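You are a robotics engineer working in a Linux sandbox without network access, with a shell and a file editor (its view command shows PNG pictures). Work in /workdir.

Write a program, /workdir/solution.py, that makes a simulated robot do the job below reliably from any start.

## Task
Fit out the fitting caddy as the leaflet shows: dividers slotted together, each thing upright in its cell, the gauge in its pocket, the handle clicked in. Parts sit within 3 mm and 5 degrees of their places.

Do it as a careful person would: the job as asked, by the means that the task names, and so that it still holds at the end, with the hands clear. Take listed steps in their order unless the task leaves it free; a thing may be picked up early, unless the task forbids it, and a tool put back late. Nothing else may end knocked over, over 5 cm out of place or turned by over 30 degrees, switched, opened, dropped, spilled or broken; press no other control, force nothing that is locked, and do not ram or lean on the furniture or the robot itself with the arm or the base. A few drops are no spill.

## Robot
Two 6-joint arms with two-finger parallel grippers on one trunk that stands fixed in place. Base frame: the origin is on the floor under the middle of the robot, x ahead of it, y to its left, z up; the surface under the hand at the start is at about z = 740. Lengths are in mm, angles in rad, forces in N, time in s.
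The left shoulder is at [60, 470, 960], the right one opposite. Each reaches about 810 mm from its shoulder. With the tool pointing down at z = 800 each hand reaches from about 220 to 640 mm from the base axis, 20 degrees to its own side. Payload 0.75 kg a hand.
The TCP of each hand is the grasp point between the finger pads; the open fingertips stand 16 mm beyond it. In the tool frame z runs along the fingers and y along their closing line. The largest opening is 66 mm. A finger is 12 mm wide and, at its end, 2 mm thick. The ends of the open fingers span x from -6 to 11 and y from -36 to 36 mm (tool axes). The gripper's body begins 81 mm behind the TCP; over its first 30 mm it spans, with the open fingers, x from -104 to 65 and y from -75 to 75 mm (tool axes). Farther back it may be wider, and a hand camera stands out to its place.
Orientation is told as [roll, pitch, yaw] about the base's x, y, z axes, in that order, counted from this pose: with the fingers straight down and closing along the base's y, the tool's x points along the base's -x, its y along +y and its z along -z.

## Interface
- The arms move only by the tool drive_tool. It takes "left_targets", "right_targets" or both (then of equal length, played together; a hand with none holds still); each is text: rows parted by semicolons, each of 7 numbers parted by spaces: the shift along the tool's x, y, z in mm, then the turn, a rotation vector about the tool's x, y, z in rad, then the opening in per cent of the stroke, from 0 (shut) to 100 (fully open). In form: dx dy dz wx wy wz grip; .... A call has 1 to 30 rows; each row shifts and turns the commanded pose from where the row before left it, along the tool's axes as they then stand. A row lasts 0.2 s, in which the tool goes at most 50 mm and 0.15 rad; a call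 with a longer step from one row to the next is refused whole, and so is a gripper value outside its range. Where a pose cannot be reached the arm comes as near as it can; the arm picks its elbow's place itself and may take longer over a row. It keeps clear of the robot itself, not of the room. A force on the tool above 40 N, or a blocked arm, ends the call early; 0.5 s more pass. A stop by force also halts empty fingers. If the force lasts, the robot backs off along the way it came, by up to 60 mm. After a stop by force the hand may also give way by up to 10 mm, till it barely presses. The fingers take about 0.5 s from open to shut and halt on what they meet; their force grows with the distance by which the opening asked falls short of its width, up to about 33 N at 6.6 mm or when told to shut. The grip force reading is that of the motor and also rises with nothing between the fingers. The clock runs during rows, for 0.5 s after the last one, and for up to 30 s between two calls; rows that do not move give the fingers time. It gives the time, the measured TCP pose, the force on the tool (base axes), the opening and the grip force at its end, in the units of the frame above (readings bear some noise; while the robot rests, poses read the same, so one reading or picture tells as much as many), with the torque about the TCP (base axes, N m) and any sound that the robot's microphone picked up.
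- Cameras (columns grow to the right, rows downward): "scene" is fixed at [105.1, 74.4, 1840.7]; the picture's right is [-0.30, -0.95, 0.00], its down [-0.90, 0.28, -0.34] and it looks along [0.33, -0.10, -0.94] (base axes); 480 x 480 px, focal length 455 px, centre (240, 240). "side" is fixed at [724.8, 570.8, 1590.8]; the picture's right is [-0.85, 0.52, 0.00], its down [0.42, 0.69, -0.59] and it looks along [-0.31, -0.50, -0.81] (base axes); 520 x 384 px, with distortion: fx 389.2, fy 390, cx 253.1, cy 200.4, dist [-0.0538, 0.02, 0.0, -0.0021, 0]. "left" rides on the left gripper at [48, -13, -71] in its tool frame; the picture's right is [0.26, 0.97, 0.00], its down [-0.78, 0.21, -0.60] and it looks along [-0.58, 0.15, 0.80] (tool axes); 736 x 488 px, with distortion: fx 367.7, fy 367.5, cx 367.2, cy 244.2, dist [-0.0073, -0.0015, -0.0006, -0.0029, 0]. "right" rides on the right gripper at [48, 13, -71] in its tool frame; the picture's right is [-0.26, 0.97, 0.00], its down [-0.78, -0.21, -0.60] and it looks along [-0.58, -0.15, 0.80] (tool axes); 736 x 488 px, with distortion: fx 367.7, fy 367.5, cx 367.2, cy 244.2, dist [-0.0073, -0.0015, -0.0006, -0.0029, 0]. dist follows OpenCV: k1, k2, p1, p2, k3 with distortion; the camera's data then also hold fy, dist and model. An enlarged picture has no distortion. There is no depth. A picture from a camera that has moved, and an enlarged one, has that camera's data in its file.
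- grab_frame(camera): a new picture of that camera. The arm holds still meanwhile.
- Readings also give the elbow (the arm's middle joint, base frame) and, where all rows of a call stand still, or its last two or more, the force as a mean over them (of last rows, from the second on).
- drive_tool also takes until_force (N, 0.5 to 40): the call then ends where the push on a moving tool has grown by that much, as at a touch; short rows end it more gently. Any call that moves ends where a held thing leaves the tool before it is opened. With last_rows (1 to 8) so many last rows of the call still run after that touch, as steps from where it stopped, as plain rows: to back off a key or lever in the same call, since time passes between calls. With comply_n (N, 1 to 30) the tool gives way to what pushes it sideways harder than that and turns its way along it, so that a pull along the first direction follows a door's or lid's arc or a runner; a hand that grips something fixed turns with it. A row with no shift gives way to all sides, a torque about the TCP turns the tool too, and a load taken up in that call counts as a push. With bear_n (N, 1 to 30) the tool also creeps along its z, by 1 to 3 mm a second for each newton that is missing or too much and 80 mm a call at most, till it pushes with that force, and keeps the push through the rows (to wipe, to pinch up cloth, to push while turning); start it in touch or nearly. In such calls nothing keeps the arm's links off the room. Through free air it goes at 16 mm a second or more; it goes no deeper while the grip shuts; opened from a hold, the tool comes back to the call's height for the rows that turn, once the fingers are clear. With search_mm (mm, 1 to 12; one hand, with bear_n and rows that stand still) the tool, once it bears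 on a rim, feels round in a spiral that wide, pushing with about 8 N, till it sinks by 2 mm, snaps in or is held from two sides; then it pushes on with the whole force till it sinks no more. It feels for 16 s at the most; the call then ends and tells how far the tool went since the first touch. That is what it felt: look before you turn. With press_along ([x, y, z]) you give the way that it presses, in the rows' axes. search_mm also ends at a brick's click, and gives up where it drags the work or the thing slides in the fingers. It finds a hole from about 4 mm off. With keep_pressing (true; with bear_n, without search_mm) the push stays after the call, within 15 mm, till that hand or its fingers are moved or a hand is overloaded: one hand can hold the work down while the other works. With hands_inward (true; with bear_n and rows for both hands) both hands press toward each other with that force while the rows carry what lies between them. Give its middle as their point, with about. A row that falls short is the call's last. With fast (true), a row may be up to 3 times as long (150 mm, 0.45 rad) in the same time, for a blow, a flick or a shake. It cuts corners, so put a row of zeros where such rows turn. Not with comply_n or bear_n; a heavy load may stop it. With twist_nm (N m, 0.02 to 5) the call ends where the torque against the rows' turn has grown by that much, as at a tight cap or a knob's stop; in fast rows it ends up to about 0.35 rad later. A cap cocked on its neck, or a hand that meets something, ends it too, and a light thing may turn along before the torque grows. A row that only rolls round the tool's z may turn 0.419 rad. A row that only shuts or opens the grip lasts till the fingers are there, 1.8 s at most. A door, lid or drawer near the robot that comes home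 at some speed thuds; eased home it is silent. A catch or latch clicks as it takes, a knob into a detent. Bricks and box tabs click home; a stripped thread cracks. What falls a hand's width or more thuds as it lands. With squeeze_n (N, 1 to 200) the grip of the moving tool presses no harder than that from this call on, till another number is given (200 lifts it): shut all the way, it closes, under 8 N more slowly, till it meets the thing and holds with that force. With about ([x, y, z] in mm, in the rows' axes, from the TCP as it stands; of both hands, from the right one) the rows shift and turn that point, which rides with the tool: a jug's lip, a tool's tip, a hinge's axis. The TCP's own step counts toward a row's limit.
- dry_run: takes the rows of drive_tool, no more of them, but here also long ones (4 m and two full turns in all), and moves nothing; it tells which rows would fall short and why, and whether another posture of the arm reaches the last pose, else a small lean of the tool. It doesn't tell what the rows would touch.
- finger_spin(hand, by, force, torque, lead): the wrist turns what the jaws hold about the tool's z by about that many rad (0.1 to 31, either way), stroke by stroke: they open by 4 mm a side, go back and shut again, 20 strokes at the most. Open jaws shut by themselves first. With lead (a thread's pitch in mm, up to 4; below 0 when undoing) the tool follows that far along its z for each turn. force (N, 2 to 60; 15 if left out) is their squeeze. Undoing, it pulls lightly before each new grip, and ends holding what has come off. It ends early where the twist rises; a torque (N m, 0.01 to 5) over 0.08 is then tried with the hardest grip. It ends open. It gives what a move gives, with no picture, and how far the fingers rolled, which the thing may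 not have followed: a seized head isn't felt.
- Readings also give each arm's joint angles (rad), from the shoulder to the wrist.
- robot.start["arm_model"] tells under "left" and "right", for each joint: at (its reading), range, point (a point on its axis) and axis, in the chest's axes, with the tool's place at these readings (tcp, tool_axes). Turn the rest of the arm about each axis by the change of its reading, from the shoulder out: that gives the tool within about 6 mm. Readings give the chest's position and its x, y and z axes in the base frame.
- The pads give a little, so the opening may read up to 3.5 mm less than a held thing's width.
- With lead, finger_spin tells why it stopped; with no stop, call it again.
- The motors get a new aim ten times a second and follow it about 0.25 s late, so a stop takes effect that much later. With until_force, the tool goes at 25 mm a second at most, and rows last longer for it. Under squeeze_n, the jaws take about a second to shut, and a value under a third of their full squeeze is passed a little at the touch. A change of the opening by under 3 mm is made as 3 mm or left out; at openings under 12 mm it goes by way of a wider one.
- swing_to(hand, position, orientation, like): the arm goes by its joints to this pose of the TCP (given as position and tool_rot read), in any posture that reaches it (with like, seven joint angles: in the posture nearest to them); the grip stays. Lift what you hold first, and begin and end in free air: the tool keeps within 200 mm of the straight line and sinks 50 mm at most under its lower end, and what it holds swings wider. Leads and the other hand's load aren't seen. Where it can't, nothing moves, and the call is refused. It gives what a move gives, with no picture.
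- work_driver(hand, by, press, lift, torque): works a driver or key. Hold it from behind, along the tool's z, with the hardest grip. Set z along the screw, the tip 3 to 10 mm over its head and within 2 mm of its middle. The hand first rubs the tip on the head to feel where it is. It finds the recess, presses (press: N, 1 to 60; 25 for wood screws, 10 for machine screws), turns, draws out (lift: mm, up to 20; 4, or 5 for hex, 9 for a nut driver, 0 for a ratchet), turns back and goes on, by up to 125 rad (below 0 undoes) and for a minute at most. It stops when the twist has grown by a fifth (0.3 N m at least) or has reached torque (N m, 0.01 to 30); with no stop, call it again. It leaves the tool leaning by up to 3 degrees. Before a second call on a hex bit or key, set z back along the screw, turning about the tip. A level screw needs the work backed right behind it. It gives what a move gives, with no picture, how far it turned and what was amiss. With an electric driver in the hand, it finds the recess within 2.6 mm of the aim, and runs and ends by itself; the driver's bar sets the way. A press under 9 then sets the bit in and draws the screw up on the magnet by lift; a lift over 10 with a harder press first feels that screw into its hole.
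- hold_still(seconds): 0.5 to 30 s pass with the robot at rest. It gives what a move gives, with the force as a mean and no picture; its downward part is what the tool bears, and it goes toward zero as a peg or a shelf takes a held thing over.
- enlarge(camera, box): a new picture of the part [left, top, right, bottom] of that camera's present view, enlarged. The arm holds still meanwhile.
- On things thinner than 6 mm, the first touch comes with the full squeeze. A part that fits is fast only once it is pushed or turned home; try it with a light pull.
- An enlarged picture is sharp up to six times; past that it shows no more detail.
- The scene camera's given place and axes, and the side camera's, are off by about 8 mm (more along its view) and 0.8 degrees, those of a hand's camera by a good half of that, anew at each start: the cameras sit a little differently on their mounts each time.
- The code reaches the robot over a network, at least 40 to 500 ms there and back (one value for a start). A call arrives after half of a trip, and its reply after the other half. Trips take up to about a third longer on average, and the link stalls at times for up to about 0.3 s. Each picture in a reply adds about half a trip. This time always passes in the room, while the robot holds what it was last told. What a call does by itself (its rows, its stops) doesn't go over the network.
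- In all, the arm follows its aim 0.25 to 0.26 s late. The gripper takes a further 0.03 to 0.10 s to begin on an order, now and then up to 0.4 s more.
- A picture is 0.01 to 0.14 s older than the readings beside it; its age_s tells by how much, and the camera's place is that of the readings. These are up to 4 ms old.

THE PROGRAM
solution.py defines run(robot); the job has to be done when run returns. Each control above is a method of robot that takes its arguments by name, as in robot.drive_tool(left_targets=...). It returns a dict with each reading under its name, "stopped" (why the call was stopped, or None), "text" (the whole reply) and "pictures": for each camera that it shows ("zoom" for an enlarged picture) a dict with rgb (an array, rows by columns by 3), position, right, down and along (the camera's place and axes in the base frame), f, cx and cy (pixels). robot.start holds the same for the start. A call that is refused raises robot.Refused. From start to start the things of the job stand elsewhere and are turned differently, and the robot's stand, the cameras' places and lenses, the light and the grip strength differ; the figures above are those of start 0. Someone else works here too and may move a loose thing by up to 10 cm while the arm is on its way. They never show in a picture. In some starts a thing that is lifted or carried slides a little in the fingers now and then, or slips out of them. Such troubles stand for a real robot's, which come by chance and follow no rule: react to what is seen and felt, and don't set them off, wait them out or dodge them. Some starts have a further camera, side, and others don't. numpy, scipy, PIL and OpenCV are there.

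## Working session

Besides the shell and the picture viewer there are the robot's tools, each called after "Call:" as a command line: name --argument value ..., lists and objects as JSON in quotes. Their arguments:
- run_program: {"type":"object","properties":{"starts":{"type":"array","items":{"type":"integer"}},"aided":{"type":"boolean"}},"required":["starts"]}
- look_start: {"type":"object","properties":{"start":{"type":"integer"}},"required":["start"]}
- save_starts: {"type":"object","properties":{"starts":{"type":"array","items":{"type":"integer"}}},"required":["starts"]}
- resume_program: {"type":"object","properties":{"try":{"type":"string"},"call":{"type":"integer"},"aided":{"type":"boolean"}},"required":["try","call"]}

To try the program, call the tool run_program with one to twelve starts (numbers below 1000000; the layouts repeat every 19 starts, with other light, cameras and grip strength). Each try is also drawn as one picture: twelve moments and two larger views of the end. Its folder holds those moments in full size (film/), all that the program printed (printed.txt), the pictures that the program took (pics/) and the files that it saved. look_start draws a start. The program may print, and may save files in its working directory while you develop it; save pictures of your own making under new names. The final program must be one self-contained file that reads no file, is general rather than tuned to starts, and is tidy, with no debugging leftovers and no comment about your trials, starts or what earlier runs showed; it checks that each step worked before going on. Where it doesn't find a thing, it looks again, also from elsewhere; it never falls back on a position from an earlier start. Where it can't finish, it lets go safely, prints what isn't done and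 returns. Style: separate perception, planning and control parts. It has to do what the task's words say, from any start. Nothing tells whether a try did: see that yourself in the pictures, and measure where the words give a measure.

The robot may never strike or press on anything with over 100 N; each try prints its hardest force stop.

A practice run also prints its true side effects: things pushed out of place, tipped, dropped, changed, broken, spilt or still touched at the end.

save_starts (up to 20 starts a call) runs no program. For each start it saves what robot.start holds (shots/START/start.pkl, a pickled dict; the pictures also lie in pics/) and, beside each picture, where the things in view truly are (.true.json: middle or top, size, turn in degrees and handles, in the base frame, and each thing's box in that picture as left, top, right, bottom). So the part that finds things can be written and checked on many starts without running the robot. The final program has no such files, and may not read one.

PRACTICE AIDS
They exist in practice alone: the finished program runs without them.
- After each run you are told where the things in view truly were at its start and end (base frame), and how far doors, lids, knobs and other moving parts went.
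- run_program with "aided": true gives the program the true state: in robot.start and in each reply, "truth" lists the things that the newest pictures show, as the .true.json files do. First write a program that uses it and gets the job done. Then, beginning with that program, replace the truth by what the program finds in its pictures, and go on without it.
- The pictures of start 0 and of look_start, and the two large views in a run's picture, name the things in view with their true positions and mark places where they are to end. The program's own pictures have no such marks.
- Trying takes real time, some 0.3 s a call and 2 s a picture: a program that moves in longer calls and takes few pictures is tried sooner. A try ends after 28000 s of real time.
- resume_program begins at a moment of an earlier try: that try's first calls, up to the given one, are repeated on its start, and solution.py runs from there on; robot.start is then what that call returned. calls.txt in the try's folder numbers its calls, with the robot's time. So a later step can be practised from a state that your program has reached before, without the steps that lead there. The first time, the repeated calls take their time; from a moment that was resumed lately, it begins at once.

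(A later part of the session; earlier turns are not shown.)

Call:
run_program --starts '[57,67,68,69,70,71,72,73,74,75]'

```text
start 57: the program ran to its end; ended at 1483 s after 708 calls; force stops 0; side effects: none; picture: runs/035_start57/film.png
truly, at the start (base frame, mm): fitting caddy middle [378.0, -10.0, 758.0], turned -90.0 degrees; long divider middle [398.0, 337.0, 760.0], turned -93.0 degrees; long divider middle [523.0, 330.0, 760.0], turned -93.0 degrees; short divider middle [356.0, 340.0, 760.0], turned -93.0 degrees; short divider middle [440.0, 335.0, 760.0], turned -93.0 degrees; short divider middle [482.0, 332.0, 760.0], turned -93.0 degrees; hem gauge middle [314.0, 342.0, 762.0], turned -93.0 degrees; thread reel middle [357.0, -408.0, 767.0], turned -155.0 degrees; thread reel middle [566.0, -157.0, 767.0], turned -180.0 degrees; thread reel middle [590.0, -393.0, 767.0], turned -130.0 degrees; thread reel middle [293.0, -206.0, 767.0], turned -24.0 degrees; thread reel middle [597.0, -239.0, 767.0], turned -169.0 degrees; thread reel middle [587.0, -326.0, 767.0], turned -128.0 degrees; needle case middle [431.0, -409.0, 768.0], turned -86.0 degrees; button pot middle [450.0, -325.0, 764.0], turned -141.0 degrees; pincushion middle [344.0, -333.0, 765.0], turned 90.0 degrees
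truly, at the end (base frame, mm): fitting caddy middle [379.0, -11.0, 758.0], turned -90.0 degrees; long divider middle [358.0, -11.0, 760.0], turned -90.0 degrees; long divider middle [410.0, -11.0, 760.0], turned -90.0 degrees; short divider middle [384.0, 41.0, 760.0], turned 0.0 degrees; short divider middle [384.0, -11.0, 760.0], turned 0.0 degrees; short divider middle [384.0, -63.0, 760.0], turned 0.0 degrees; hem gauge middle [291.0, -12.0, 778.0], turned -90.0 degrees; thread reel middle [435.0, 68.0, 773.0], turned -35.0 degrees; thread reel middle [435.0, 16.0, 773.0], turned -147.0 degrees; thread reel middle [435.0, -37.0, 773.0], turned -100.0 degrees; thread reel middle [437.0, -88.0, 773.0], turned -23.0 degrees; thread reel middle [383.0, 67.0, 773.0], turned -124.0 degrees; thread reel middle [383.0, 15.0, 773.0], turned -98.0 degrees; needle case middle [386.0, -36.0, 775.0], turned -40.0 degrees; button pot middle [385.0, -89.0, 770.0], turned -110.0 degrees; pincushion middle [332.0, 67.0, 771.0], turned 91.0 degrees

   long divider 2   0.48   35 [ 0.1  0.5 -0.2  0.1 -0.2 -0.1] 
   short divider 1  0.43   71 [ 0.2 -0.3  0.7 -0.1 -0.2 -0. ] 
   short divider 2  0.49   49 [ 0.3 -0.5  0.6 -0.3 -0.2  0.1] 
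   short divider 3  0.43   50 [ 0.1 -0.1  0.5 -0.3 -0.1 -0.4] 
   black reel       0.61  143 [0.7 0.3 0.  0.  0.  0. ] 
   blue reel        0.58  132 [0.3 0.6 0.  0.  0.  0. ] 
   grey reel        0.47  137 [-0.7  0.6  0.   0.   0.   0. ] 
   white reel       0.34  154 [ 0.9 -1.1  0.   0.   0.   0. ] 
   red reel         0.58  188 [ 0.6  0.5  0.   0.   0.  -0. ] 
   purple reel      0.52  175 [-0.6  0.   0.   0.   0.  -0. ] 
   needle case      0.41   57 [ 2.1 -0.   0.   0.   0.  -0. ] 
   button pot       0.40  130 [-0.2 -0.4  0.   0.   0.   0. ] 
   pincushion       0.49  128 [0.4 0.2 0.  0.  0.  0. ] 
   yellow pot       0.45   84 [ 0.6  0.1  0.   0.   0.  -0. ] 
   chalk box        0.43   59 [ 0.1 -0.   0.   0.   0.   0.2] 
   pin pot          0.43  150 [ 0.2  0.6  0.   0.   0.  -0. ] 
   gauge            0.63   70 [ 0.4  0.5 -0.3 -0.1 -0.  -0. ] 
   handle           0.59  245 [-0.1  0.2 -0.1  0.1  0.  -0.1] 
  saved at call 706
  saved at call 708
{'swing_to': (2, 3), 'grab_frame': (140, 181), 'drive_tool': (435, 1254), 'enlarge': (131, 190)}
UNDONE [] calls 708 t 1483 real 1822 cpu 155

start 67: the program ran to its end; ended at 1625 s after 886 calls; force stops 0; side effects: none; picture: runs/035_start67/film.png
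truly, at the start (base frame, mm): fitting caddy middle [429.0, 59.0, 758.0], turned -91.0 degrees; long divider middle [514.0, 318.0, 760.0], turned -68.0 degrees; long divider middle [631.0, 366.0, 760.0], turned -68.0 degrees; short divider middle [475.0, 303.0, 760.0], turned -68.0 degrees; short divider middle [553.0, 334.0, 760.0], turned -68.0 degrees; short divider middle [592.0, 350.0, 760.0], turned -68.0 degrees; hem gauge middle [436.0, 287.0, 762.0], turned -68.0 degrees; thread reel middle [502.0, -472.0, 767.0], turned -63.0 degrees; thread reel middle [353.0, -302.0, 767.0], turned -52.0 degrees; thread reel middle [574.0, -311.0, 767.0], turned -140.0 degrees; thread reel middle [470.0, -145.0, 767.0], turned -90.0 degrees; thread reel middle [440.0, -208.0, 767.0], turned -23.0 degrees; thread reel middle [370.0, -371.0, 767.0], turned 45.0 degrees; needle case middle [539.0, -219.0, 768.0], turned -17.0 degrees; button pot middle [466.0, -316.0, 764.0], turned -176.0 degrees; pincushion middle [500.0, -386.0, 765.0], turned 172.0 degrees
truly, at the end (base frame, mm): fitting caddy middle [427.0, 60.0, 758.0], turned -91.0 degrees; long divider middle [406.0, 61.0, 760.0], turned -91.0 degrees; long divider middle [458.0, 59.0, 760.0], turned -91.0 degrees; short divider middle [433.0, 112.0, 760.0], turned -1.0 degrees; short divider middle [432.0, 60.0, 760.0], turned -1.0 degrees; short divider middle [431.0, 8.0, 760.0], turned -1.0 degrees; hem gauge middle [339.0, 62.0, 778.0], turned -92.0 degrees; thread reel middle [487.0, 136.0, 773.0], turned 11.0 degrees; thread reel middle [484.0, 85.0, 773.0], turned -25.0 degrees; thread reel middle [483.0, 34.0, 773.0], turned -111.0 degrees; thread reel middle [480.0, -19.0, 773.0], turned -78.0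 degrees; thread reel middle [434.0, 137.0, 773.0], turned 19.0 degrees; thread reel middle [432.0, 86.0, 773.0], turned -17.0 degrees; needle case middle [432.0, 35.0, 775.0], turned -4.0 degrees; button pot middle [431.0, -17.0, 770.0], turned -148.0 degrees; pincushion middle [382.0, 139.0, 771.0], turned -130.0 degrees
 0.1] 
   long divider 2   0.39   46 [-0.4  0.1 -0.1  0.1 -0.   0.1] 
   short divider 1  0.45   76 [ 0.5  0.1  0.7  0.5 -0.1  0.1] 
   short divider 2  0.50   53 [ 0.  -0.4  0.5 -0.1 -0.1  0. ] 
   short divider 3  0.47   52 [ 0.2 -0.6  0.8 -0.1 -0.1  0. ] 
   black reel       0.57  142 [ 1.   0.7  0.   0.   0.  -0. ] 
   blue reel        0.59  133 [0.  0.1 0.  0.  0.  0. ] 
   grey reel        0.49  145 [ 1.   0.8  0.   0.   0.  -0. ] 
   white reel       0.34  146 [-1.1  0.3  0.   0.   0.  -0. ] 
   red reel         0.56  192 [ 0.2 -0.4  0.   0.   0.   0. ] 
   purple reel      0.52  180 [0.1 0.3 0.  0.  0.  0. ] 
   needle case      0.32   63 [ 1.2  0.8  0.   0.   0.  -0. ] 
   button pot       0.40  154 [ 0.3 -0.3  0.   0.   0.   0. ] 
   pincushion       0.44  128 [-0.8 -0.1  0.   0.   0.   0. ] 
   yellow pot       0.41   91 [ 1.1 -0.6  0.   0.   0.  -0. ] 
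   chalk box        0.42   60 [0.9 0.4 0.  0.  0.  0.5] 
   pin pot          0.44  170 [0.5 0.  0.  0.  0.  0. ] 
   gauge            0.54   74 [ 0.1  0.5 -0.6  0.4  0.3 -0. ] 
   handle           0.59  255 [-0.1  0.5 -0.1  0.4  0.2  0. ] 
  saved at call 884
  saved at call 886
{'swing_to': (2, 3), 'grab_frame': (171, 188), 'drive_tool': (556, 1462), 'enlarge': (157, 178)}
UNDONE [] calls 886 t 1625 real 2103 cpu 210

start 68: the program ran to its end; ended at 1560 s after 830 calls; force stops 0; side effects: none; picture: runs/035_start68/film.png
truly, at the start (base frame, mm): fitting caddy middle [415.0, 110.0, 758.0], turned -88.0 degrees; long divider middle [383.0, 387.0, 760.0], turned -93.0 degrees; long divider middle [509.0, 380.0, 760.0], turned -93.0 degrees; short divider middle [341.0, 389.0, 760.0], turned -93.0 degrees; short divider middle [425.0, 385.0, 760.0], turned -93.0 degrees; short divider middle [467.0, 383.0, 760.0], turned -93.0 degrees; hem gauge middle [299.0, 391.0, 762.0], turned -93.0 degrees; thread reel middle [392.0, -338.0, 767.0], turned -101.0 degrees; thread reel middle [279.0, -435.0, 767.0], turned -83.0 degrees; thread reel middle [377.0, -172.0, 767.0], turned 26.0 degrees; thread reel middle [472.0, -97.0, 767.0], turned -126.0 degrees; thread reel middle [266.0, 41.0, 767.0], turned 127.0 degrees; thread reel middle [312.0, -314.0, 767.0], turned 28.0 degrees; needle case middle [259.0, -75.0, 768.0], turned -65.0 degrees; button pot middle [592.0, -308.0, 764.0], turned -66.0 degrees; pincushion middle [476.0, -426.0, 765.0], turned -91.0 degrees
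truly, at the end (base frame, mm): fitting caddy middle [415.0, 110.0, 758.0], turned -88.0 degrees; long divider middle [394.0, 109.0, 760.0], turned -88.0 degrees; long divider middle [446.0, 111.0, 760.0], turned -88.0 degrees; short divider middle [418.0, 162.0, 760.0], turned 2.0 degrees; short divider middle [420.0, 110.0, 760.0], turned 2.0 degrees; short divider middle [421.0, 58.0, 760.0], turned 2.0 degrees; hem gauge middle [327.0, 108.0, 778.0], turned -88.0 degrees; thread reel middle [468.0, 190.0, 773.0], turned -38.0 degrees; thread reel middle [471.0, 138.0, 773.0], turned -9.0 degrees; thread reel middle [472.0, 86.0, 773.0], turned -77.0 degrees; thread reel middle [473.0, 34.0, 773.0], turned -139.0 degrees; thread reel middle [417.0, 188.0, 773.0], turned 144.0 degrees; thread reel middle [418.0, 136.0, 773.0], turned 89.0 degrees; needle case middle [420.0, 84.0, 775.0], turned -18.0 degrees; button pot middle [423.0, 32.0, 770.0], turned -34.0 degrees; pincushion middle [365.0, 186.0, 771.0], turned -14.0 degrees
ider 2   0.45   39 [-0.1  1.3 -0.6  2.7  0.2  0. ] 
   short divider 1  0.44   70 [ 0.1  0.2  0.3  0.5 -0.1  0. ] 
   short divider 2  0.50   51 [-0.1 -0.4  0.4 -0.1 -0.1  0.1] 
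   short divider 3  0.44   38 [-0.2 -0.7  0.4  0.1 -0.   0. ] 
   black reel       0.58  147 [-0.9 -0.5  0.   0.   0.   0. ] 
   blue reel        0.59  149 [0.1 0.  0.  0.  0.  0. ] 
   grey reel        0.52  147 [-0.1 -0.2  0.   0.   0.  -0. ] 
   white reel       0.34  165 [-0.5  0.5  0.   0.   0.   0. ] 
   red reel         0.58  152 [-0.1  0.1  0.   0.   0.   0. ] 
   purple reel      0.54  143 [-0.7 -0.8  0.   0.   0.   0. ] 
   needle case      0.34   48 [-1.  -0.4  0.   0.   0.   0. ] 
   button pot       0.39  133 [-0.6 -0.4  0.   0.   0.  -0. ] 
   pincushion       0.37  105 [ 0.1 -0.8  0.   0.   0.  -0. ] 
   yellow pot       0.41   81 [-0.   0.5  0.   0.   0.   0. ] 
   chalk box        0.34   59 [ 0.4  1.2  0.   0.   0.  -0.1] 
   pin pot          0.38  180 [ 0.3 -0.1  0.   0.   0.  -0. ] 
   gauge            0.49   89 [-0.5  0.5 -1.4  2.3  0.   0.1] 
   handle           0.55  228 [-0.1  0.2 -0.2  0.4  0.3 -0.1] 
  saved at call 828
  saved at call 830
{'swing_to': (2, 3), 'grab_frame': (169, 188), 'drive_tool': (512, 1382), 'enlarge': (147, 172)}
UNDONE [] calls 830 t 1560 real 1986 cpu 190

start 69: the program ran to its end; ended at 1417 s after 821 calls; force stops 0; side effects: none; picture: runs/035_start69/film.png
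truly, at the start (base frame, mm): fitting caddy middle [415.0, 77.0, 758.0], turned -86.0 degrees; long divider middle [496.0, 363.0, 760.0], turned -70.0 degrees; long divider middle [615.0, 406.0, 760.0], turned -70.0 degrees; short divider middle [457.0, 349.0, 760.0], turned -70.0 degrees; short divider middle [536.0, 377.0, 760.0], turned -70.0 degrees; short divider middle [575.0, 392.0, 760.0], turned -70.0 degrees; hem gauge middle [417.0, 335.0, 762.0], turned -70.0 degrees; thread reel middle [531.0, -408.0, 767.0], turned 8.0 degrees; thread reel middle [475.0, -250.0, 767.0], turned 102.0 degrees; thread reel middle [382.0, -430.0, 767.0], turned -110.0 degrees; thread reel middle [637.0, -166.0, 767.0], turned -119.0 degrees; thread reel middle [314.0, -175.0, 767.0], turned 3.0 degrees; thread reel middle [615.0, -454.0, 767.0], turned -167.0 degrees; needle case middle [322.0, -463.0, 768.0], turned -75.0 degrees; button pot middle [506.0, -102.0, 764.0], turned -89.0 degrees; pincushion middle [555.0, -241.0, 765.0], turned 59.0 degrees
truly, at the end (base frame, mm): fitting caddy middle [415.0, 77.0, 758.0], turned -86.0 degrees; long divider middle [395.0, 75.0, 760.0], turned -86.0 degrees; long divider middle [447.0, 79.0, 760.0], turned -86.0 degrees; short divider middle [417.0, 129.0, 760.0], turned 4.0 degrees; short divider middle [421.0, 77.0, 760.0], turned 4.0 degrees; short divider middle [424.0, 25.0, 760.0], turned 4.0 degrees; hem gauge middle [328.0, 71.0, 778.0], turned -86.0 degrees; thread reel middle [467.0, 159.0, 773.0], turned 85.0 degrees; thread reel middle [471.0, 106.0, 773.0], turned 135.0 degrees; thread reel middle [475.0, 55.0, 773.0], turned 28.0 degrees; thread reel middle [478.0, 4.0, 773.0], turned -101.0 degrees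; thread reel middle [416.0, 155.0, 773.0], turned 126.0 degrees; thread reel middle [418.0, 103.0, 773.0], turned -89.0 degrees; needle case middle [422.0, 52.0, 775.0], turned 34.0 degrees; button pot middle [426.0, -1.0, 770.0], turned -87.0 degrees; pincushion middle [364.0, 151.0, 771.0], turned 108.0 degrees

   long divider 2   0.46   57 [ 0.   0.6  0.2  0.3 -0.1 -0. ] 
   short divider 1  0.46   69 [ 0.2  0.3  0.4  0.2  0.  -0. ] 
   short divider 2  0.49   50 [ 0.3 -0.3  0.3 -0.2 -0.  -0. ] 
   short divider 3  0.43   44 [-0.3 -0.6  0.4 -0.2  0.1  0. ] 
   black reel       0.60  134 [-0.5  0.8  0.   0.   0.  -0. ] 
   blue reel        0.59  131 [0.3 0.2 0.  0.  0.  0. ] 
   grey reel        0.52  143 [ 1.1 -0.3  0.   0.   0.  -0. ] 
   white reel       0.36  152 [1.4 0.7 0.  0.  0.  0. ] 
   red reel         0.59  192 [ 0.5 -0.1  0.   0.   0.   0. ] 
   purple reel      0.52  178 [0.3 0.6 0.  0.  0.  0. ] 
   needle case      0.35   59 [-0.1  1.4  0.   0.   0.  -0. ] 
   button pot       0.40  141 [-0.4 -0.7  0.   0.   0.  -0. ] 
   pincushion       0.48  129 [-0.5  0.2  0.   0.   0.   0. ] 
   yellow pot       0.47   87 [-0.1 -0.2  0.   0.   0.   0. ] 
   chalk box        0.42   60 [ 0.4  1.   0.   0.   0.  -0. ] 
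   pin pot          0.48  177 [ 0.6 -0.2  0.   0.   0.  -0. ] 
   gauge            0.62   87 [-0.2 -0.8  0.1 -1.4 -0.2  0. ] 
   handle           0.61  250 [-0.   0.3  0.1  0.2  0.1  0. ] 
  saved at call 819
  saved at call 821
{'swing_to': (2, 3), 'grab_frame': (165, 176), 'drive_tool': (509, 1329), 'enlarge': (145, 150)}
UNDONE [] calls 821 t 1417 real 1889 cpu 179

start 70: the program ran to its end; ended at 1865 s after 806 calls; force stops 0; side effects: none; picture: runs/035_start70/film.png
truly, at the start (base frame, mm): fitting caddy middle [443.0, 19.0, 758.0], turned -92.0 degrees; long divider middle [467.0, 307.0, 760.0], turned -100.0 degrees; long divider middle [591.0, 286.0, 760.0], turned -100.0 degrees; short divider middle [425.0, 314.0, 760.0], turned -100.0 degrees; short divider middle [508.0, 300.0, 760.0], turned -100.0 degrees; short divider middle [549.0, 293.0, 760.0], turned -100.0 degrees; hem gauge middle [384.0, 321.0, 762.0], turned -100.0 degrees; thread reel middle [558.0, -344.0, 767.0], turned -86.0 degrees; thread reel middle [379.0, -436.0, 767.0], turned 55.0 degrees; thread reel middle [320.0, -287.0, 767.0], turned -124.0 degrees; thread reel middle [482.0, -468.0, 767.0], turned -75.0 degrees; thread reel middle [475.0, -405.0, 767.0], turned 52.0 degrees; thread reel middle [546.0, -446.0, 767.0], turned -89.0 degrees; needle case middle [397.0, -251.0, 768.0], turned -14.0 degrees; button pot middle [549.0, -204.0, 764.0], turned -129.0 degrees; pincushion middle [324.0, -199.0, 765.0], turned -127.0 degrees
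truly, at the end (base frame, mm): fitting caddy middle [443.0, 18.0, 758.0], turned -92.0 degrees; long divider middle [422.0, 19.0, 760.0], turned -92.0 degrees; long divider middle [474.0, 17.0, 760.0], turned -92.0 degrees; short divider middle [450.0, 70.0, 760.0], turned -2.0 degrees; short divider middle [448.0, 18.0, 760.0], turned -2.0 degrees; short divider middle [446.0, -34.0, 760.0], turned -2.0 degrees; hem gauge middle [355.0, 20.0, 778.0], turned -92.0 degrees; thread reel middle [504.0, 95.0, 773.0], turned -28.0 degrees; thread reel middle [502.0, 43.0, 773.0], turned -9.0 degrees; thread reel middle [499.0, -8.0, 773.0], turned -171.0 degrees; thread reel middle [497.0, -62.0, 773.0], turned -61.0 degrees; thread reel middle [452.0, 97.0, 773.0], turned 21.0 degrees; thread reel middle [449.0, 45.0, 773.0], turned -59.0 degrees; needle case middle [448.0, -8.0, 775.0], turned -2.0 degrees; button pot middle [445.0, -60.0, 770.0], turned -117.0 degrees; pincushion middle [399.0, 98.0, 771.0], turned 156.0 degrees
ng divider 2   0.45   40 [-0.1  1.9 -0.5  3.3  0.   0.1] 
   short divider 1  0.43   77 [-0.1  0.1  0.4  0.4 -0.1  0. ] 
   short divider 2  0.49   50 [-0.4 -0.1  0.5  0.  -0.2 -0.3] 
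   short divider 3  0.48   44 [-0.1  0.   0.3 -0.1 -0.1 -0.1] 
   black reel       0.56  110 [ 0.   1.3  0.   0.   0.  -0. ] 
   blue reel        0.56  102 [1.5 0.3 0.  0.  0.  0. ] 
   grey reel        0.53  121 [ 0.9  1.1  0.   0.   0.  -0. ] 
   white reel       0.41  134 [-0.4 -0.9  0.   0.   0.  -0. ] 
   red reel         0.59  199 [ 1.2 -0.4  0.   0.   0.  -0. ] 
   purple reel      0.53  182 [ 0.8  0.7  0.   0.   0.  -0. ] 
   needle case      0.33   61 [ 0.5  0.5  0.   0.   0.  -0. ] 
   button pot       0.43  145 [-1.2 -0.1  0.   0.   0.   0. ] 
   pincushion       0.46  116 [0.5 0.9 0.  0.  0.  0. ] 
   yellow pot       0.42   83 [ 0.9 -0.1  0.   0.   0.  -0. ] 
   chalk box        0.39   65 [ 0.8 -0.3  0.   0.   0.  -0.1] 
   pin pot          0.47  180 [-0.1 -0.1  0.   0.   0.  -0. ] 
   gauge            0.60   85 [ 0.8  0.1 -0.3 -0.3  0.1  0.2] 
   handle           0.62  256 [-0.1 -0.4 -0.3 -0.3 -0.1 -0. ] 
  saved at call 804
  saved at call 806
{'swing_to': (2, 3), 'grab_frame': (156, 220), 'drive_tool': (511, 1631), 'enlarge': (137, 222)}
UNDONE [] calls 806 t 1865 real 2283 cpu 170

start 71: the program ran to its end; ended at 1639 s after 825 calls; force stops 0; side effects: none; picture: runs/035_start71/film.png
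truly, at the start (base frame, mm): fitting caddy middle [466.0, 63.0, 758.0], turned -88.0 degrees; long divider middle [520.0, 329.0, 760.0], turned -93.0 degrees; long divider middle [646.0, 322.0, 760.0], turned -93.0 degrees; short divider middle [478.0, 331.0, 760.0], turned -93.0 degrees; short divider middle [562.0, 327.0, 760.0], turned -93.0 degrees; short divider middle [604.0, 324.0, 760.0], turned -93.0 degrees; hem gauge middle [436.0, 334.0, 762.0], turned -93.0 degrees; thread reel middle [313.0, -431.0, 767.0], turned 96.0 degrees; thread reel middle [307.0, -327.0, 767.0], turned 38.0 degrees; thread reel middle [382.0, -305.0, 767.0], turned 137.0 degrees; thread reel middle [445.0, -221.0, 767.0], turned -164.0 degrees; thread reel middle [431.0, -121.0, 767.0], turned -17.0 degrees; thread reel middle [593.0, -179.0, 767.0], turned -154.0 degrees; needle case middle [625.0, -317.0, 768.0], turned 73.0 degrees; button pot middle [561.0, -416.0, 764.0], turned -32.0 degrees; pincushion middle [558.0, -322.0, 765.0], turned -18.0 degrees
truly, at the end (base frame, mm): fitting caddy middle [466.0, 63.0, 758.0], turned -88.0 degrees; long divider middle [445.0, 62.0, 760.0], turned -88.0 degrees; long divider middle [497.0, 64.0, 760.0], turned -88.0 degrees; short divider middle [470.0, 115.0, 760.0], turned 2.0 degrees; short divider middle [471.0, 63.0, 760.0], turned 2.0 degrees; short divider middle [473.0, 11.0, 760.0], turned 2.0 degrees; hem gauge middle [378.0, 60.0, 778.0], turned -88.0 degrees; thread reel middle [520.0, 142.0, 773.0], turned 158.0 degrees; thread reel middle [521.0, 91.0, 773.0], turned 74.0 degrees; thread reel middle [524.0, 39.0, 773.0], turned -101.0 degrees; thread reel middle [526.0, -12.0, 773.0], turned -132.0 degrees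; thread reel middle [469.0, 142.0, 773.0], turned 89.0 degrees; thread reel middle [471.0, 90.0, 773.0], turned -152.0 degrees; needle case middle [473.0, 37.0, 775.0], turned 105.0 degrees; button pot middle [474.0, -15.0, 770.0], turned 14.0 degrees; pincushion middle [417.0, 139.0, 771.0], turned 14.0 degrees
ng divider 2   0.41   50 [-0.2  0.5 -0.2  0.2 -0.1 -0.2] 
   short divider 1  0.42   82 [ 0.7 -0.1  0.5  0.4 -0.   0.1] 
   short divider 2  0.46   56 [ 0.2 -0.4  0.5 -0.1 -0.1  0. ] 
   short divider 3  0.45   52 [ 0.5 -0.4  0.3 -0.1 -0.   0.1] 
   black reel       0.60  136 [ 0.4 -0.5  0.   0.   0.   0. ] 
   blue reel        0.55  127 [-0.8  0.2  0.   0.   0.   0. ] 
   grey reel        0.48  141 [ 0.5 -0.5  0.   0.   0.  -0. ] 
   white reel       0.36  155 [ 1.5  0.3  0.   0.   0.  -0. ] 
   red reel         0.58  201 [ 0.7  0.6  0.   0.   0.  -0. ] 
   purple reel      0.53  191 [1. 0. 0. 0. 0. 0.] 
   needle case      0.32   64 [ 0.9 -0.7  0.   0.   0.   0. ] 
   button pot       0.44  155 [ 0.1 -0.5  0.   0.   0.  -0. ] 
   pincushion       0.46  128 [ 0.1 -0.6  0.   0.   0.  -0. ] 
   yellow pot       0.42   88 [ 0.3  0.4  0.   0.   0.  -0. ] 
   chalk box        0.40   61 [ 0.2 -0.6  0.   0.   0.   0.4] 
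   pin pot          0.48  187 [ 0.3 -0.2  0.   0.   0.  -0. ] 
   gauge            0.52   91 [ 0.4  0.5 -0.3  0.5  0.2  0.1] 
   handle           0.60  260 [ 0.   0.1 -0.1  0.2  0.2 -0.1] 
  saved at call 823
  saved at call 825
{'swing_to': (2, 3), 'grab_frame': (160, 185), 'drive_tool': (526, 1456), 'enlarge': (137, 169)}
UNDONE [] calls 825 t 1638 real 2033 cpu 176

start 72: the program ran to its end; ended at 2143 s after 1005 calls; force stops 0; side effects: none; picture: runs/035_start72/film.png
truly, at the start (base frame, mm): fitting caddy middle [453.0, 103.0, 758.0], turned -97.0 degrees; long divider middle [585.0, 449.0, 760.0], turned -100.0 degrees; long divider middle [710.0, 428.0, 760.0], turned -100.0 degrees; short divider middle [544.0, 456.0, 760.0], turned -100.0 degrees; short divider middle [627.0, 442.0, 760.0], turned -100.0 degrees; short divider middle [668.0, 435.0, 760.0], turned -100.0 degrees; hem gauge middle [503.0, 463.0, 762.0], turned -100.0 degrees; thread reel middle [328.0, -274.0, 767.0], turned 6.0 degrees; thread reel middle [305.0, -372.0, 767.0], turned -30.0 degrees; thread reel middle [442.0, -264.0, 767.0], turned 136.0 degrees; thread reel middle [525.0, -110.0, 767.0], turned 82.0 degrees; thread reel middle [590.0, -116.0, 767.0], turned 50.0 degrees; thread reel middle [586.0, -187.0, 767.0], turned 2.0 degrees; needle case middle [497.0, -336.0, 768.0], turned -71.0 degrees; button pot middle [609.0, -256.0, 764.0], turned -139.0 degrees; pincushion middle [621.0, -323.0, 765.0], turned -98.0 degrees
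truly, at the end (base frame, mm): fitting caddy middle [454.0, 102.0, 758.0], turned -97.0 degrees; long divider middle [433.0, 104.0, 760.0], turned 83.0 degrees; long divider middle [485.0, 98.0, 760.0], turned 83.0 degrees; short divider middle [465.0, 152.0, 760.0], turned 173.0 degrees; short divider middle [459.0, 101.0, 760.0], turned 173.0 degrees; short divider middle [453.0, 49.0, 760.0], turned 173.0 degrees; hem gauge middle [367.0, 112.0, 778.0], turned 83.0 degrees; thread reel middle [520.0, 173.0, 773.0], turned 30.0 degrees; thread reel middle [513.0, 119.0, 773.0], turned 9.0 degrees; thread reel middle [508.0, 69.0, 773.0], turned 175.0 degrees; thread reel middle [502.0, 18.0, 773.0], turned 76.0 degrees; thread reel middle [468.0, 179.0, 773.0], turned 89.0 degrees; thread reel middle [462.0, 126.0, 773.0], turned 42.0 degrees; needle case middle [457.0, 75.0, 775.0], turned -121.0 degrees; button pot middle [450.0, 24.0, 770.0], turned -115.0 degrees; pincushion middle [417.0, 183.0, 771.0], turned -45.0 degrees
r 2   0.48   48 [-0.6  1.6 -0.   2.1  0.1 -0.1] 
   short divider 1  0.37   91 [ 0.4 -0.1  0.4  0.9  0.   0.1] 
   short divider 2  0.47   56 [ 0.4 -0.5  0.5  0.3 -0.1 -0.1] 
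   short divider 3  0.45   49 [ 0.7 -0.9  0.4 -0.   0.   0.1] 
   black reel       0.51  135 [-0.4  1.1  0.   0.   0.   0. ] 
   blue reel        0.58  111 [ 0.9 -1.   0.   0.   0.   0. ] 
   grey reel        0.50  118 [1.2 0.3 0.  0.  0.  0. ] 
   white reel       0.39  137 [ 1.4 -0.4  0.   0.   0.  -0. ] 
   red reel         0.57  200 [-0.1  0.8  0.   0.   0.   0. ] 
   purple reel      0.55  188 [ 0.6 -0.2  0.   0.   0.   0. ] 
   needle case      0.33   64 [ 1.1 -0.4  0.   0.   0.   0. ] 
   button pot       0.41  173 [ 0.   0.2  0.   0.   0.  -0. ] 
   pincushion       0.46  118 [ 1.2 -0.   0.   0.   0.   0. ] 
   yellow pot       0.43   87 [-0.4 -0.2  0.   0.   0.   0. ] 
   chalk box        0.37   62 [ 0.   0.   0.   0.   0.  -1.2] 
   pin pot          0.45  198 [ 0.1  0.4  0.   0.   0.  -0. ] 
   gauge            0.61   86 [-0.9  0.8 -0.9 -0.1  0.3  0. ] 
   handle           0.61  265 [-0.2  0.6 -0.3  0.4  0.3  0.2] 
  saved at call 1003
  saved at call 1005
{'swing_to': (2, 4), 'grab_frame': (195, 236), 'drive_tool': (644, 1785), 'enlarge': (164, 220)}
UNDONE [] calls 1005 t 2143 real 2513 cpu 220

start 73: the program ran to its end; ended at 1616 s after 906 calls; force stops 0; side effects: none; picture: runs/035_start73/film.png
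truly, at the start (base frame, mm): fitting caddy middle [419.0, 97.0, 758.0], turned 90.0 degrees; long divider middle [464.0, 392.0, 760.0], turned -81.0 degrees; long divider middle [588.0, 413.0, 760.0], turned -81.0 degrees; short divider middle [422.0, 386.0, 760.0], turned -81.0 degrees; short divider middle [505.0, 399.0, 760.0], turned -81.0 degrees; short divider middle [547.0, 406.0, 760.0], turned -81.0 degrees; hem gauge middle [381.0, 379.0, 762.0], turned -81.0 degrees; thread reel middle [545.0, -404.0, 767.0], turned 15.0 degrees; thread reel middle [412.0, -372.0, 767.0], turned -165.0 degrees; thread reel middle [592.0, -237.0, 767.0], turned 76.0 degrees; thread reel middle [333.0, -85.0, 767.0], turned 98.0 degrees; thread reel middle [431.0, -285.0, 767.0], turned -25.0 degrees; thread reel middle [613.0, -319.0, 767.0], turned -34.0 degrees; needle case middle [496.0, -154.0, 768.0], turned 24.0 degrees; button pot middle [464.0, -88.0, 764.0], turned -104.0 degrees; pincushion middle [313.0, -284.0, 765.0], turned 73.0 degrees
truly, at the end (base frame, mm): fitting caddy middle [421.0, 96.0, 758.0], turned 90.0 degrees; long divider middle [442.0, 96.0, 760.0], turned -90.0 degrees; long divider middle [390.0, 96.0, 760.0], turned -90.0 degrees; short divider middle [416.0, 43.0, 760.0], turned 0.0 degrees; short divider middle [416.0, 96.0, 760.0], turned 0.0 degrees; short divider middle [416.0, 148.0, 760.0], turned 0.0 degrees; hem gauge middle [510.0, 96.0, 778.0], turned -90.0 degrees; thread reel middle [363.0, 17.0, 773.0], turned 59.0 degrees; thread reel middle [365.0, 71.0, 773.0], turned -75.0 degrees; thread reel middle [365.0, 122.0, 773.0], turned 107.0 degrees; thread reel middle [365.0, 173.0, 773.0], turned 128.0 degrees;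 thread reel middle [415.0, 18.0, 773.0], turned -11.0 degrees; thread reel middle [417.0, 70.0, 773.0], turned -5.0 degrees; needle case middle [417.0, 121.0, 775.0], turned 54.0 degrees; button pot middle [417.0, 173.0, 770.0], turned -90.0 degrees; pincushion middle [468.0, 18.0, 771.0], turned 103.0 degrees
ng divider 2   0.56  104 [ 0.   0.  -0.3  0.3 -0.1 -0.1] 
   short divider 1  0.55   55 [-0.6 -0.3  0.1 -0.   0.1 -0.2] 
   short divider 2  0.48   60 [-0.1 -0.1  0.2 -0.   0.1 -0.1] 
   short divider 3  0.43   69 [-0.1  0.   0.2  0.1  0.1 -0.2] 
   black reel       0.61  220 [-0.8  0.2  0.   0.   0.  -0. ] 
   blue reel        0.54  219 [ 1.4 -0.2  0.   0.   0.   0. ] 
   grey reel        0.47  219 [ 0.6 -0.2  0.   0.   0.   0. ] 
   white reel       0.44  218 [ 0.6 -0.2  0.   0.   0.  -0. ] 
   red reel         0.56  191 [-0.5  0.5  0.   0.   0.  -0. ] 
   purple reel      0.55  185 [ 1.2 -0.4  0.   0.   0.  -0. ] 
   needle case      0.38   63 [ 0.5 -0.1  0.   0.   0.  -0. ] 
   button pot       0.39  147 [1.  0.7 0.  0.  0.  0. ] 
   pincushion       0.62   69 [-0.1  0.2  0.   0.   0.   0. ] 
   yellow pot       0.61   53 [ 0.2  0.5  0.   0.   0.  -0. ] 
   chalk box        0.52   36 [-0.2  1.5  0.   0.   0.   0.1] 
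   pin pot          0.47  109 [0.7 0.3 0.  0.  0.  0. ] 
   gauge            0.80   84 [-0.3  0.6 -0.8 -0.1 -0.3 -0.2] 
   handle           0.63  255 [ 0.2  0.4 -0.1  0.4 -0.   0. ] 
  saved at call 904
  saved at call 906
{'swing_to': (2, 3), 'grab_frame': (177, 194), 'drive_tool': (572, 1447), 'enlarge': (155, 175)}
UNDONE [] calls 906 t 1616 real 2071 cpu 199

start 74: the program ran to its end; ended at 1384 s after 803 calls; force stops 0; side effects: none; picture: runs/035_start74/film.png
truly, at the start (base frame, mm): fitting caddy middle [376.0, 72.0, 758.0], turned -101.0 degrees; long divider middle [475.0, 372.0, 760.0], turned -66.0 degrees; long divider middle [590.0, 423.0, 760.0], turned -66.0 degrees; short divider middle [437.0, 354.0, 760.0], turned -66.0 degrees; short divider middle [513.0, 389.0, 760.0], turned -66.0 degrees; short divider middle [552.0, 406.0, 760.0], turned -66.0 degrees; hem gauge middle [398.0, 337.0, 762.0], turned -66.0 degrees; thread reel middle [459.0, -500.0, 767.0], turned -178.0 degrees; thread reel middle [360.0, -323.0, 767.0], turned -87.0 degrees; thread reel middle [514.0, -228.0, 767.0], turned -93.0 degrees; thread reel middle [489.0, -135.0, 767.0], turned -32.0 degrees; thread reel middle [427.0, -269.0, 767.0], turned 117.0 degrees; thread reel middle [507.0, -309.0, 767.0], turned 72.0 degrees; needle case middle [547.0, -415.0, 768.0], turned -73.0 degrees; button pot middle [430.0, -351.0, 764.0], turned 111.0 degrees; pincushion middle [316.0, -457.0, 765.0], turned 12.0 degrees
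truly, at the end (base frame, mm): fitting caddy middle [377.0, 72.0, 758.0], turned -101.0 degrees; long divider middle [356.0, 76.0, 760.0], turned -101.0 degrees; long divider middle [407.0, 67.0, 760.0], turned -101.0 degrees; short divider middle [391.0, 122.0, 760.0], turned -11.0 degrees; short divider middle [381.0, 71.0, 760.0], turned -11.0 degrees; short divider middle [372.0, 20.0, 760.0], turned -11.0 degrees; hem gauge middle [290.0, 89.0, 778.0], turned -101.0 degrees; thread reel middle [447.0, 139.0, 773.0], turned -93.0 degrees; thread reel middle [436.0, 87.0, 773.0], turned 22.0 degrees; thread reel middle [427.0, 37.0, 773.0], turned -89.0 degrees; thread reel middle [417.0, -14.0, 773.0], turned -43.0 degrees; thread reel middle [395.0, 148.0, 773.0], turned -104.0 degrees; thread reel middle [387.0, 98.0, 773.0], turned 134.0 degrees; needle case middle [377.0, 47.0, 775.0], turned -39.0 degrees; button pot middle [368.0, -5.0, 770.0], turned 132.0 degrees; pincushion middle [345.0, 158.0, 771.0], turned 91.0 degrees
   0.52   29 [-0.1  2.4 -0.5  4.4 -0.  -0.1] 
   short divider 1  0.40   87 [ 0.2  0.   0.4  0.8 -0.1 -0.1] 
   short divider 2  0.52   50 [-0.1 -0.4  0.4  0.3 -0.2  0. ] 
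   short divider 3  0.46   52 [ 0.1 -0.6  0.5  0.1  0.   0.1] 
   black reel       0.58  159 [-0.   0.3  0.   0.   0.   0. ] 
   blue reel        0.62  135 [-1.4  0.3  0.   0.   0.   0. ] 
   grey reel        0.48  135 [-0.1  0.3  0.   0.   0.  -0. ] 
   white reel       0.33  151 [-0.5  0.3  0.   0.   0.  -0. ] 
   red reel         0.60  177 [ 0.1  0.6  0.   0.   0.  -0. ] 
   purple reel      0.54  171 [ 0.7 -0.   0.   0.   0.  -0. ] 
   needle case      0.34   62 [-1.4  0.8  0.   0.   0.  -0. ] 
   button pot       0.43  163 [-0.1 -0.7  0.   0.   0.  -0. ] 
   pincushion       0.44  125 [-0.1  0.6  0.   0.   0.  -0. ] 
   yellow pot       0.38   93 [-0.8 -0.2  0.   0.   0.  -0. ] 
   chalk box        0.38   67 [ 0.3 -0.8  0.   0.   0.   0.4] 
   pin pot          0.45  192 [ 0.  -0.5  0.   0.   0.   0. ] 
   gauge            0.38  102 [-0.2 -0.8  0.1 -1.7 -0.2 -0.3] 
   handle           0.56  237 [ 0.1  0.1 -0.3  0.1  0.3  0.1] 
  saved at call 801
  saved at call 803
{'swing_to': (2, 3), 'grab_frame': (162, 194), 'drive_tool': (497, 1265), 'enlarge': (142, 167)}
UNDONE [] calls 803 t 1384 real 1854 cpu 180

start 75: the program ran to its end; ended at 1897 s after 924 calls; force stops 0; side effects: none; picture: runs/035_start75/film.png
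truly, at the start (base frame, mm): fitting caddy middle [383.0, 141.0, 758.0], turned -92.0 degrees; long divider middle [534.0, 384.0, 760.0], turned -105.0 degrees; long divider middle [656.0, 351.0, 760.0], turned -105.0 degrees; short divider middle [493.0, 395.0, 760.0], turned -105.0 degrees; short divider middle [574.0, 373.0, 760.0], turned -105.0 degrees; short divider middle [615.0, 362.0, 760.0], turned -105.0 degrees; hem gauge middle [453.0, 406.0, 762.0], turned -105.0 degrees; thread reel middle [405.0, -352.0, 767.0], turned -29.0 degrees; thread reel middle [290.0, -38.0, 767.0], turned -10.0 degrees; thread reel middle [610.0, -123.0, 767.0], turned -92.0 degrees; thread reel middle [556.0, -119.0, 767.0], turned -101.0 degrees; thread reel middle [508.0, -319.0, 767.0], turned -88.0 degrees; thread reel middle [533.0, -397.0, 767.0], turned -107.0 degrees; needle case middle [412.0, -76.0, 768.0], turned -149.0 degrees; button pot middle [526.0, -231.0, 764.0], turned 7.0 degrees; pincushion middle [277.0, -343.0, 765.0], turned 130.0 degrees
truly, at the end (base frame, mm): fitting caddy middle [383.0, 141.0, 758.0], turned -93.0 degrees; long divider middle [363.0, 142.0, 760.0], turned 87.0 degrees; long divider middle [414.0, 140.0, 760.0], turned 87.0 degrees; short divider middle [391.0, 193.0, 760.0], turned 177.0 degrees; short divider middle [388.0, 141.0, 760.0], turned 177.0 degrees; short divider middle [386.0, 89.0, 760.0], turned 177.0 degrees; hem gauge middle [295.0, 146.0, 778.0], turned 87.0 degrees; thread reel middle [444.0, 216.0, 773.0], turned 77.0 degrees; thread reel middle [441.0, 164.0, 773.0], turned 6.0 degrees; thread reel middle [439.0, 114.0, 773.0], turned -48.0 degrees; thread reel middle [436.0, 61.0, 773.0], turned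 -88.0 degrees; thread reel middle [392.0, 219.0, 773.0], turned -45.0 degrees; thread reel middle [389.0, 167.0, 773.0], turned -49.0 degrees; needle case middle [388.0, 115.0, 775.0], turned -166.0 degrees; button pot middle [385.0, 63.0, 770.0], turned 20.0 degrees; pincushion middle [340.0, 221.0, 771.0], turned 173.0 degrees
   0.55   60 [-0.2  0.4  0.3  0.5  0.2  0.1] 
   short divider 1  0.45   87 [ 0.1  0.2  0.6 -0.   0.   0. ] 
   short divider 2  0.51   57 [-0.1 -0.5  0.4 -0.  -0.1  0. ] 
   short divider 3  0.45   73 [ 0.6 -0.6  0.3 -0.1 -0.   0. ] 
   black reel       0.57  124 [ 0.1 -0.   0.   0.   0.  -0. ] 
   blue reel        0.62  111 [ 0.4  0.1  0.   0.   0.  -0. ] 
   grey reel        0.53  118 [ 0.4  0.4  0.   0.   0.  -0. ] 
   white reel       0.41  137 [-0.7  0.1  0.   0.   0.   0. ] 
   red reel         0.59  213 [ 0.6  0.2  0.   0.   0.  -0. ] 
   purple reel      0.54  201 [ 0.2 -0.1  0.   0.   0.  -0. ] 
   needle case      0.33   70 [-0.   0.5  0.   0.   0.  -0. ] 
   button pot       0.45  174 [-0.4 -0.6  0.   0.   0.  -0. ] 
   pincushion       0.49  139 [ 0.2  0.2  0.   0.   0.  -0. ] 
   yellow pot       0.45   97 [-0.   0.2  0.   0.   0.  -0. ] 
   chalk box        0.39   64 [ 0.9  0.2  0.   0.   0.  -0.1] 
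   pin pot          0.53  203 [-0.4 -0.7  0.   0.   0.  -0. ] 
   gauge            0.50  112 [-0.8 -0.1 -0.4 -0.1  0.1 -0.3] 
   handle           0.64  280 [-0.1 -0.3 -0.1 -0.   0.2  0.1] 
  saved at call 922
  saved at call 924
{'swing_to': (2, 3), 'grab_frame': (184, 217), 'drive_tool': (578, 1550), 'enlarge': (160, 205)}
UNDONE [] calls 924 t 1896 real 2249 cpu 216
```

```bash
cd /workdir; for s in 57 67 68 69 70 71 72 73 74 75; do echo "== $s"; grep -v '^$' runs/035_start$s/printed.txt | grep -E 'Trying|Giving|STOP|REVIEW|found|missing|SEEK|SLIDE|MEETING|NOT IN|snap|UNDONE|Traceback' | cut -c1-170; done
```

```text
== 57
Trying again: the blue reel is not where it should be.
REVIEW c250
   found blue reel None [ 474. -182.  740.] x [1. 0. 0.] z [0. 0. 1.] tilt 0 moved ?
   press -11.0 force [-2.2  0.4 14.3] moved [-1.1  0.5 -1.3  0.5 -0.4 -0.5] gap 11.4 snap
UNDONE [] calls 708 t 1483 real 1822 cpu 155
== 67
Trying again: the blue reel is not where it should be.
REVIEW c300
   found blue reel None [ 423. -270.  740.] x [ 1. -0.  0.] z [0. 0. 1.] tilt 0 moved ?
   press -6.0 force [-9.2 10.1 10.7] moved [-0.5  0.4 -1.3  0.2  0.2 -0. ] gap 11.0 snap
UNDONE [] calls 886 t 1625 real 2103 cpu 210
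== 68
   press -11.0 force [ 6.6 -7.2 18.9] moved [-0.3  0.5 -1.1  0.1  0.   0. ] gap 11.0 snap
UNDONE [] calls 830 t 1560 real 1986 cpu 190
== 69
   press -16.0 force [-7.4  7.2 19.4] moved [-0.7  0.4 -1.8  0.2 -0.1 -0.3] gap 11.5 snap
UNDONE [] calls 821 t 1417 real 1889 cpu 179
== 70
   press -11.0 force [-9.4 10.8 15. ] moved [-0.7  0.4 -1.8  0.9 -0.1  0. ] gap 11.1 snap
UNDONE [] calls 806 t 1865 real 2283 cpu 170
== 71
SLIDE RACK -25.0
   press -16.0 force [ 4.5 -5.3 23.5] moved [-2.   0.4 -2.6  1.4 -0.7 -0.9] gap 11.2 snap
UNDONE [] calls 825 t 1638 real 2033 cpu 176
== 72
SLIDE RACK -90.0
SLIDE RACK 85.21133050256786
   press -6.0 force [-10.3  11.   10. ] moved [-1.   0.4 -1.7  0.2  0.4  0.1] gap 10.8 snap
UNDONE [] calls 1005 t 2143 real 2513 cpu 220
== 73
   press -6.0 force [-4.5  5.  10.3] moved [-0.2  0.3 -0.9  0.1  0.1  0.1] gap 10.9 snap
UNDONE [] calls 906 t 1616 real 2071 cpu 199
== 74
   needle case      0.38   77 [ 0.9  2.3  0.   0.   0.  -0. ] NOT IN PLACE
   press -11.0 force [ 5.7 -8.2 17.2] moved [-0.7  0.6 -1.5 -0.1  0.2  0. ] gap 11.3 snap
UNDONE [] calls 803 t 1384 real 1854 cpu 180
== 75
SLIDE RACK -45.0
REVIEW c288
   found blue reel None [336. -62. 740.] x [1. 0. 0.] z [0. 0. 1.] tilt 0 moved 53
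   black reel       0.64  214 [ 7.4  2.4  0.   0.   0.  -0. ] NOT IN PLACE
SLIDE RACK 43.19167674270228
   press -16.0 force [ 6.9 -7.2 24.6] moved [-0.2  0.1 -1.5 -0.1  0.   0.1] gap 11.2 snap
UNDONE [] calls 924 t 1896 real 2249 cpu 216
```

```bash
cd /workdir; export OMP_NUM_THREADS=1; cat > tmp/ends.py <<'E'
import sys,glob,cv2,numpy as np
run=sys.argv[1];ims=[]
for d in sorted(glob.glob(f'/workdir/runs/{run}_start*'),key=lambda d:int(d.split('start')[1])):
    f=sorted(glob.glob(d+'/pics/*_zoom.png'))[-1]
    im=cv2.resize(cv2.imread(f),(480,320),interpolation=cv2.INTER_AREA);cv2.putText(im,d.split('start')[1],(5,25),0,0.9,(0,255,255),2);ims.append(im)
while len(ims)%3: ims.append(0*ims[0])
cv2.imwrite('/workdir/tmp/a.png',np.vstack([np.hstack(ims[i:i+3]) for i in range(0,len(ims),3)]))
E
python tmp/ends.py 035; grep -v '^$' runs/035_start75/printed.txt | grep -A22 '^black reel' | cut -c1-170 | head -80
```

```text
black reel right HANDOVER cost 3.8 lean 0 [ 0.  0. 41.] cpu 46 t 426
  #46 c219 appro1965 sup 0.76 all 0.73 [ -5.3   2.1 -45.2  -0.1   0.4  -0.3]
  #47 c223 appro1976 sup 0.72 all 0.74 [ 0.6 -0.1  0.2 -0.1  0.4  0.1]
  #48 c233 set_d2061 sup 0.70/0.68 all 0.60/0.62 gap 33.0 sl [-0.9 -0.1 -1.6 -0.2 -0.1 -0. ] [-0.6  0.1 39.3 -0.3  0.3  0. ]
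  #49 c239 set_d2066 sup 0.70/0.65 all 0.58/0.60 gap 33.0 sl [-0.9 -0.1 -1.8 -0.   0.  -0. ] [-0.5 -0.6  6.4 -0.2  0.1  0. ]
  #50 c242 set_d2071 sup 0.71/0.69 all 0.58/0.60 gap 33.0 sl [-0.8 -0.1 -1.8  0.   0.  -0. ] [-0.   0.1  0.8 -0.1 -0.1 -0. ]
  #51 c246 set_d2079 sup 0.71/0.74 all 0.59/0.62 [-0.3  0.3  0.   0.   0.  -0. ]
  saved at call 246
black reel left direct cost 0.6 lean 0 [ 0.  0. 41.] cpu 50 t 491
  #52 c252 appro1965 sup 0.72 all 0.48 [ -0.2   2.8 -45.    0.2   0.1  -0. ]
  #53 c257 appro1976 sup 0.67 all 0.48 [ 0.5  0.8  1.4 -0.   0.   0.1]
  #54 c265 set_d2061 sup 0.64/0.59 all 0.61/0.52 gap 32.8 sl [-1.2  0.1 -2.  -0.1 -0.1  0. ] [-1.2  0.5 65.3 -0.  -0.2 -0. ]
  #55 c271 set_d2066 sup 0.62/0.65 all 0.64/0.50 gap 32.8 sl [-1.2  0.1 -2.2 -0.1 -0.3  0. ] [-1.7  1.5  3.7  0.1  0.2 -0. ]
  #56 c276 set_d2071 sup 0.65/0.67 all 0.65/0.49 gap 32.8 sl [-1.2  0.1 -2.3 -0.2 -0.   0. ] [ 1.6 -0.4 -0.  -0.  -0.2 -0. ]
  #57 c283 set_d2071 sup 0.63/0.65 all 0.65/0.50 gap 32.8 sl [-1.2  0.1 -2.3 -0.2  0.   0. ] [ 0.7 -0.  -0.   0.1 -0.1  0. ]
  #58 c287 set_d2079 sup 0.67/0.65 all 0.67/0.50 [ 0.7 -0.2  0.   0.   0.   0. ]
  saved at call 287
REVIEW c288
   found blue reel None [336. -62. 740.] x [1. 0. 0.] z [0. 0. 1.] tilt 0 moved 53
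blue reel left direct cost 0.9 lean 12 [ 1.  0. 41.] cpu 72 t 609
  #59 c307 appro1965 sup 0.82 all 0.74 [-11.3   2.4 -45.6   0.1   0.3  -0.1]
  #60 c311 appro1976 sup 0.79 all 0.74 [-0.1 -0.6 -0.5  0.   0.1  0.2]
  #61 c319 set_d2061 sup 0.65/0.64 all 0.63/0.51 gap 32.8 sl [ 0.5  0.  -0.5 -0.2  0.3  0. ] [-1.2  2.4 64.7  0.1  0.1 -0. ]
  #62 c325 set_d2066 sup 0.70/0.68 all 0.68/0.51 gap 32.8 sl [ 0.6  0.1 -0.7 -0.2  0.3  0. ] [-0.5 -0.2  5.4  0.1  0.3 -0. ]
  #63 c328 set_d2071 sup 0.71/0.70 all 0.68/0.50 gap 32.8 sl [ 0.6  0.1 -0.8 -0.2  0.2  0. ] [ 0.3 -0.  -0.   0.1  0.1 -0. ]
  #64 c332 set_d2079 sup 0.71/0.64 all 0.69/0.51 [ 0.5 -0.1  0.   0.   0.   0. ]
  saved at call 332
grey reel right direct cost 4.4 lean 41 [ 4.  0. 42.] cpu 78 t 676
  #65 c336 appro1965 sup 0.73 all 0.73 [-31.2   2.7 -32.    0.1  -0.2   0. ]
  #66 c340 appro1976 sup 0.45 all 0.49 [-0.8 -0.7 -0.1  0.1  0.1 -0.1]
  #67 c350 set_d2061 sup 0.56/0.55 all 0.63/0.57 gap 32.6 sl [ 1.4  0.1  0.3 -0.   0.2  0. ] [ 0.8  0.9 62.8  0.2  0.1 -0. ]
--
black reel left direct cost 0.9 lean 0 [ 0.  0. 41.] cpu 191 t 1611
  #153 c792 appro1965 sup 0.68 all 0.69 [  1.2   0.8 -45.6   0.2  -0.2   0.2]
  #154 c796 appro1976 sup 0.65 all 0.67 [ 0.9  0.4 -0.2 -0.1 -0.1 -0.2]
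  #155 c804 set_d2061 sup 0.61/0.62 all 0.59/0.53 gap 32.6 sl [-3.2  0.1 -2.9 -0.1  0.   0. ] [-0.1 -1.  64.1  0.   0.4 -0. ]
  #156 c810 set_d2066 sup 0.61/0.70 all 0.62/0.53 gap 32.6 sl [-3.2  0.1 -3.  -0.2 -0.1  0. ] [ 0.5  0.6  6.2  0.1 -0.4  0. ]
  #157 c815 set_d2071 sup 0.64/0.70 all 0.65/0.53 gap 32.6 sl [-3.2  0.1 -3.1 -0.1 -0.2  0. ] [ 0.3 -0.1  0.1  0.1 -0.1  0. ]
  #158 c819 set_d2079 sup 0.65/0.68 all 0.68/0.53 [ 0.2 -0.1  0.   0.   0.  -0. ]
  saved at call 819
SLIDE RACK 43.19167674270228
  #159 c823 appro1965 sup 0.57 all 0.47 [ -0.3  -6.8 -45.1  -1.   -0.2  -0.2]
  #160 c827 appro1976 sup 0.57 all 0.48 [ 0.3 -0.2  0.5 -2.5  0.  -0.1]
  #161 c832 slide2038 sup 0.75 all 0.67
  saved at call 832
gauge left direct cost 1.2 lean 0 [ 0.  0. 24.] cpu 197 t 1697
  #162 c836 appro1965 sup 0.63 all 0.70 [ -0.4  -0.3 -45.6   0.1  -0.1  -0.2]
  #163 c841 appro1976 sup 0.63 all 0.70 [-2.   0.5 -0.   0.2 -0.2  0. ]
  #164 c850 slot_2104 sup 0.42/0.64 all 0.53/0.57 gap 1.8 sl [-0.7  0.1  2.4 -0.6  0.1 -0. ] [ 3.6  0.1 55.7  0.6 -3.3 -0.2]
  #165 c855 slot_2116 sup 0.52/0.60 all 0.51/0.57 gap 1.8 sl [-0.8  0.1  2.5 -0.   0.1 -0. ] [ 4.4  0.5 22.5 -0.3 -3.6 -0.1]
  #166 c858 slot_2122 sup 0.44/0.50 all 0.46/0.57 gap 1.8 sl [-1.1  0.1  2.2  0.1  0.   0. ] [ 4.5 -0.5 12.3 -0.4 -3.7 -0.1]
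  #167 c861 slot_2122 sup 0.52/0.57 all 0.49/0.58 gap 1.8 sl [-1.   0.1  2.3 -0.1  0.  -0.2] [-0.7 -0.4  5.2  0.5 -1.4  0.1]
  #168 c864 slot_2126 sup 0.55/0.55 all 0.52/0.56 gap 1.8 sl [-1.   0.2  2.4 -0.2  0.2 -0.2] [-0.9  0.2 -0.4  0.4  0.3 -0.1]
  #169 c868 slot_2129 sup 0.56/0.53 all 0.53/0.57 [-0.7  0.2 -0.4  0.4  0.1 -0.2]
  saved at call 868
```

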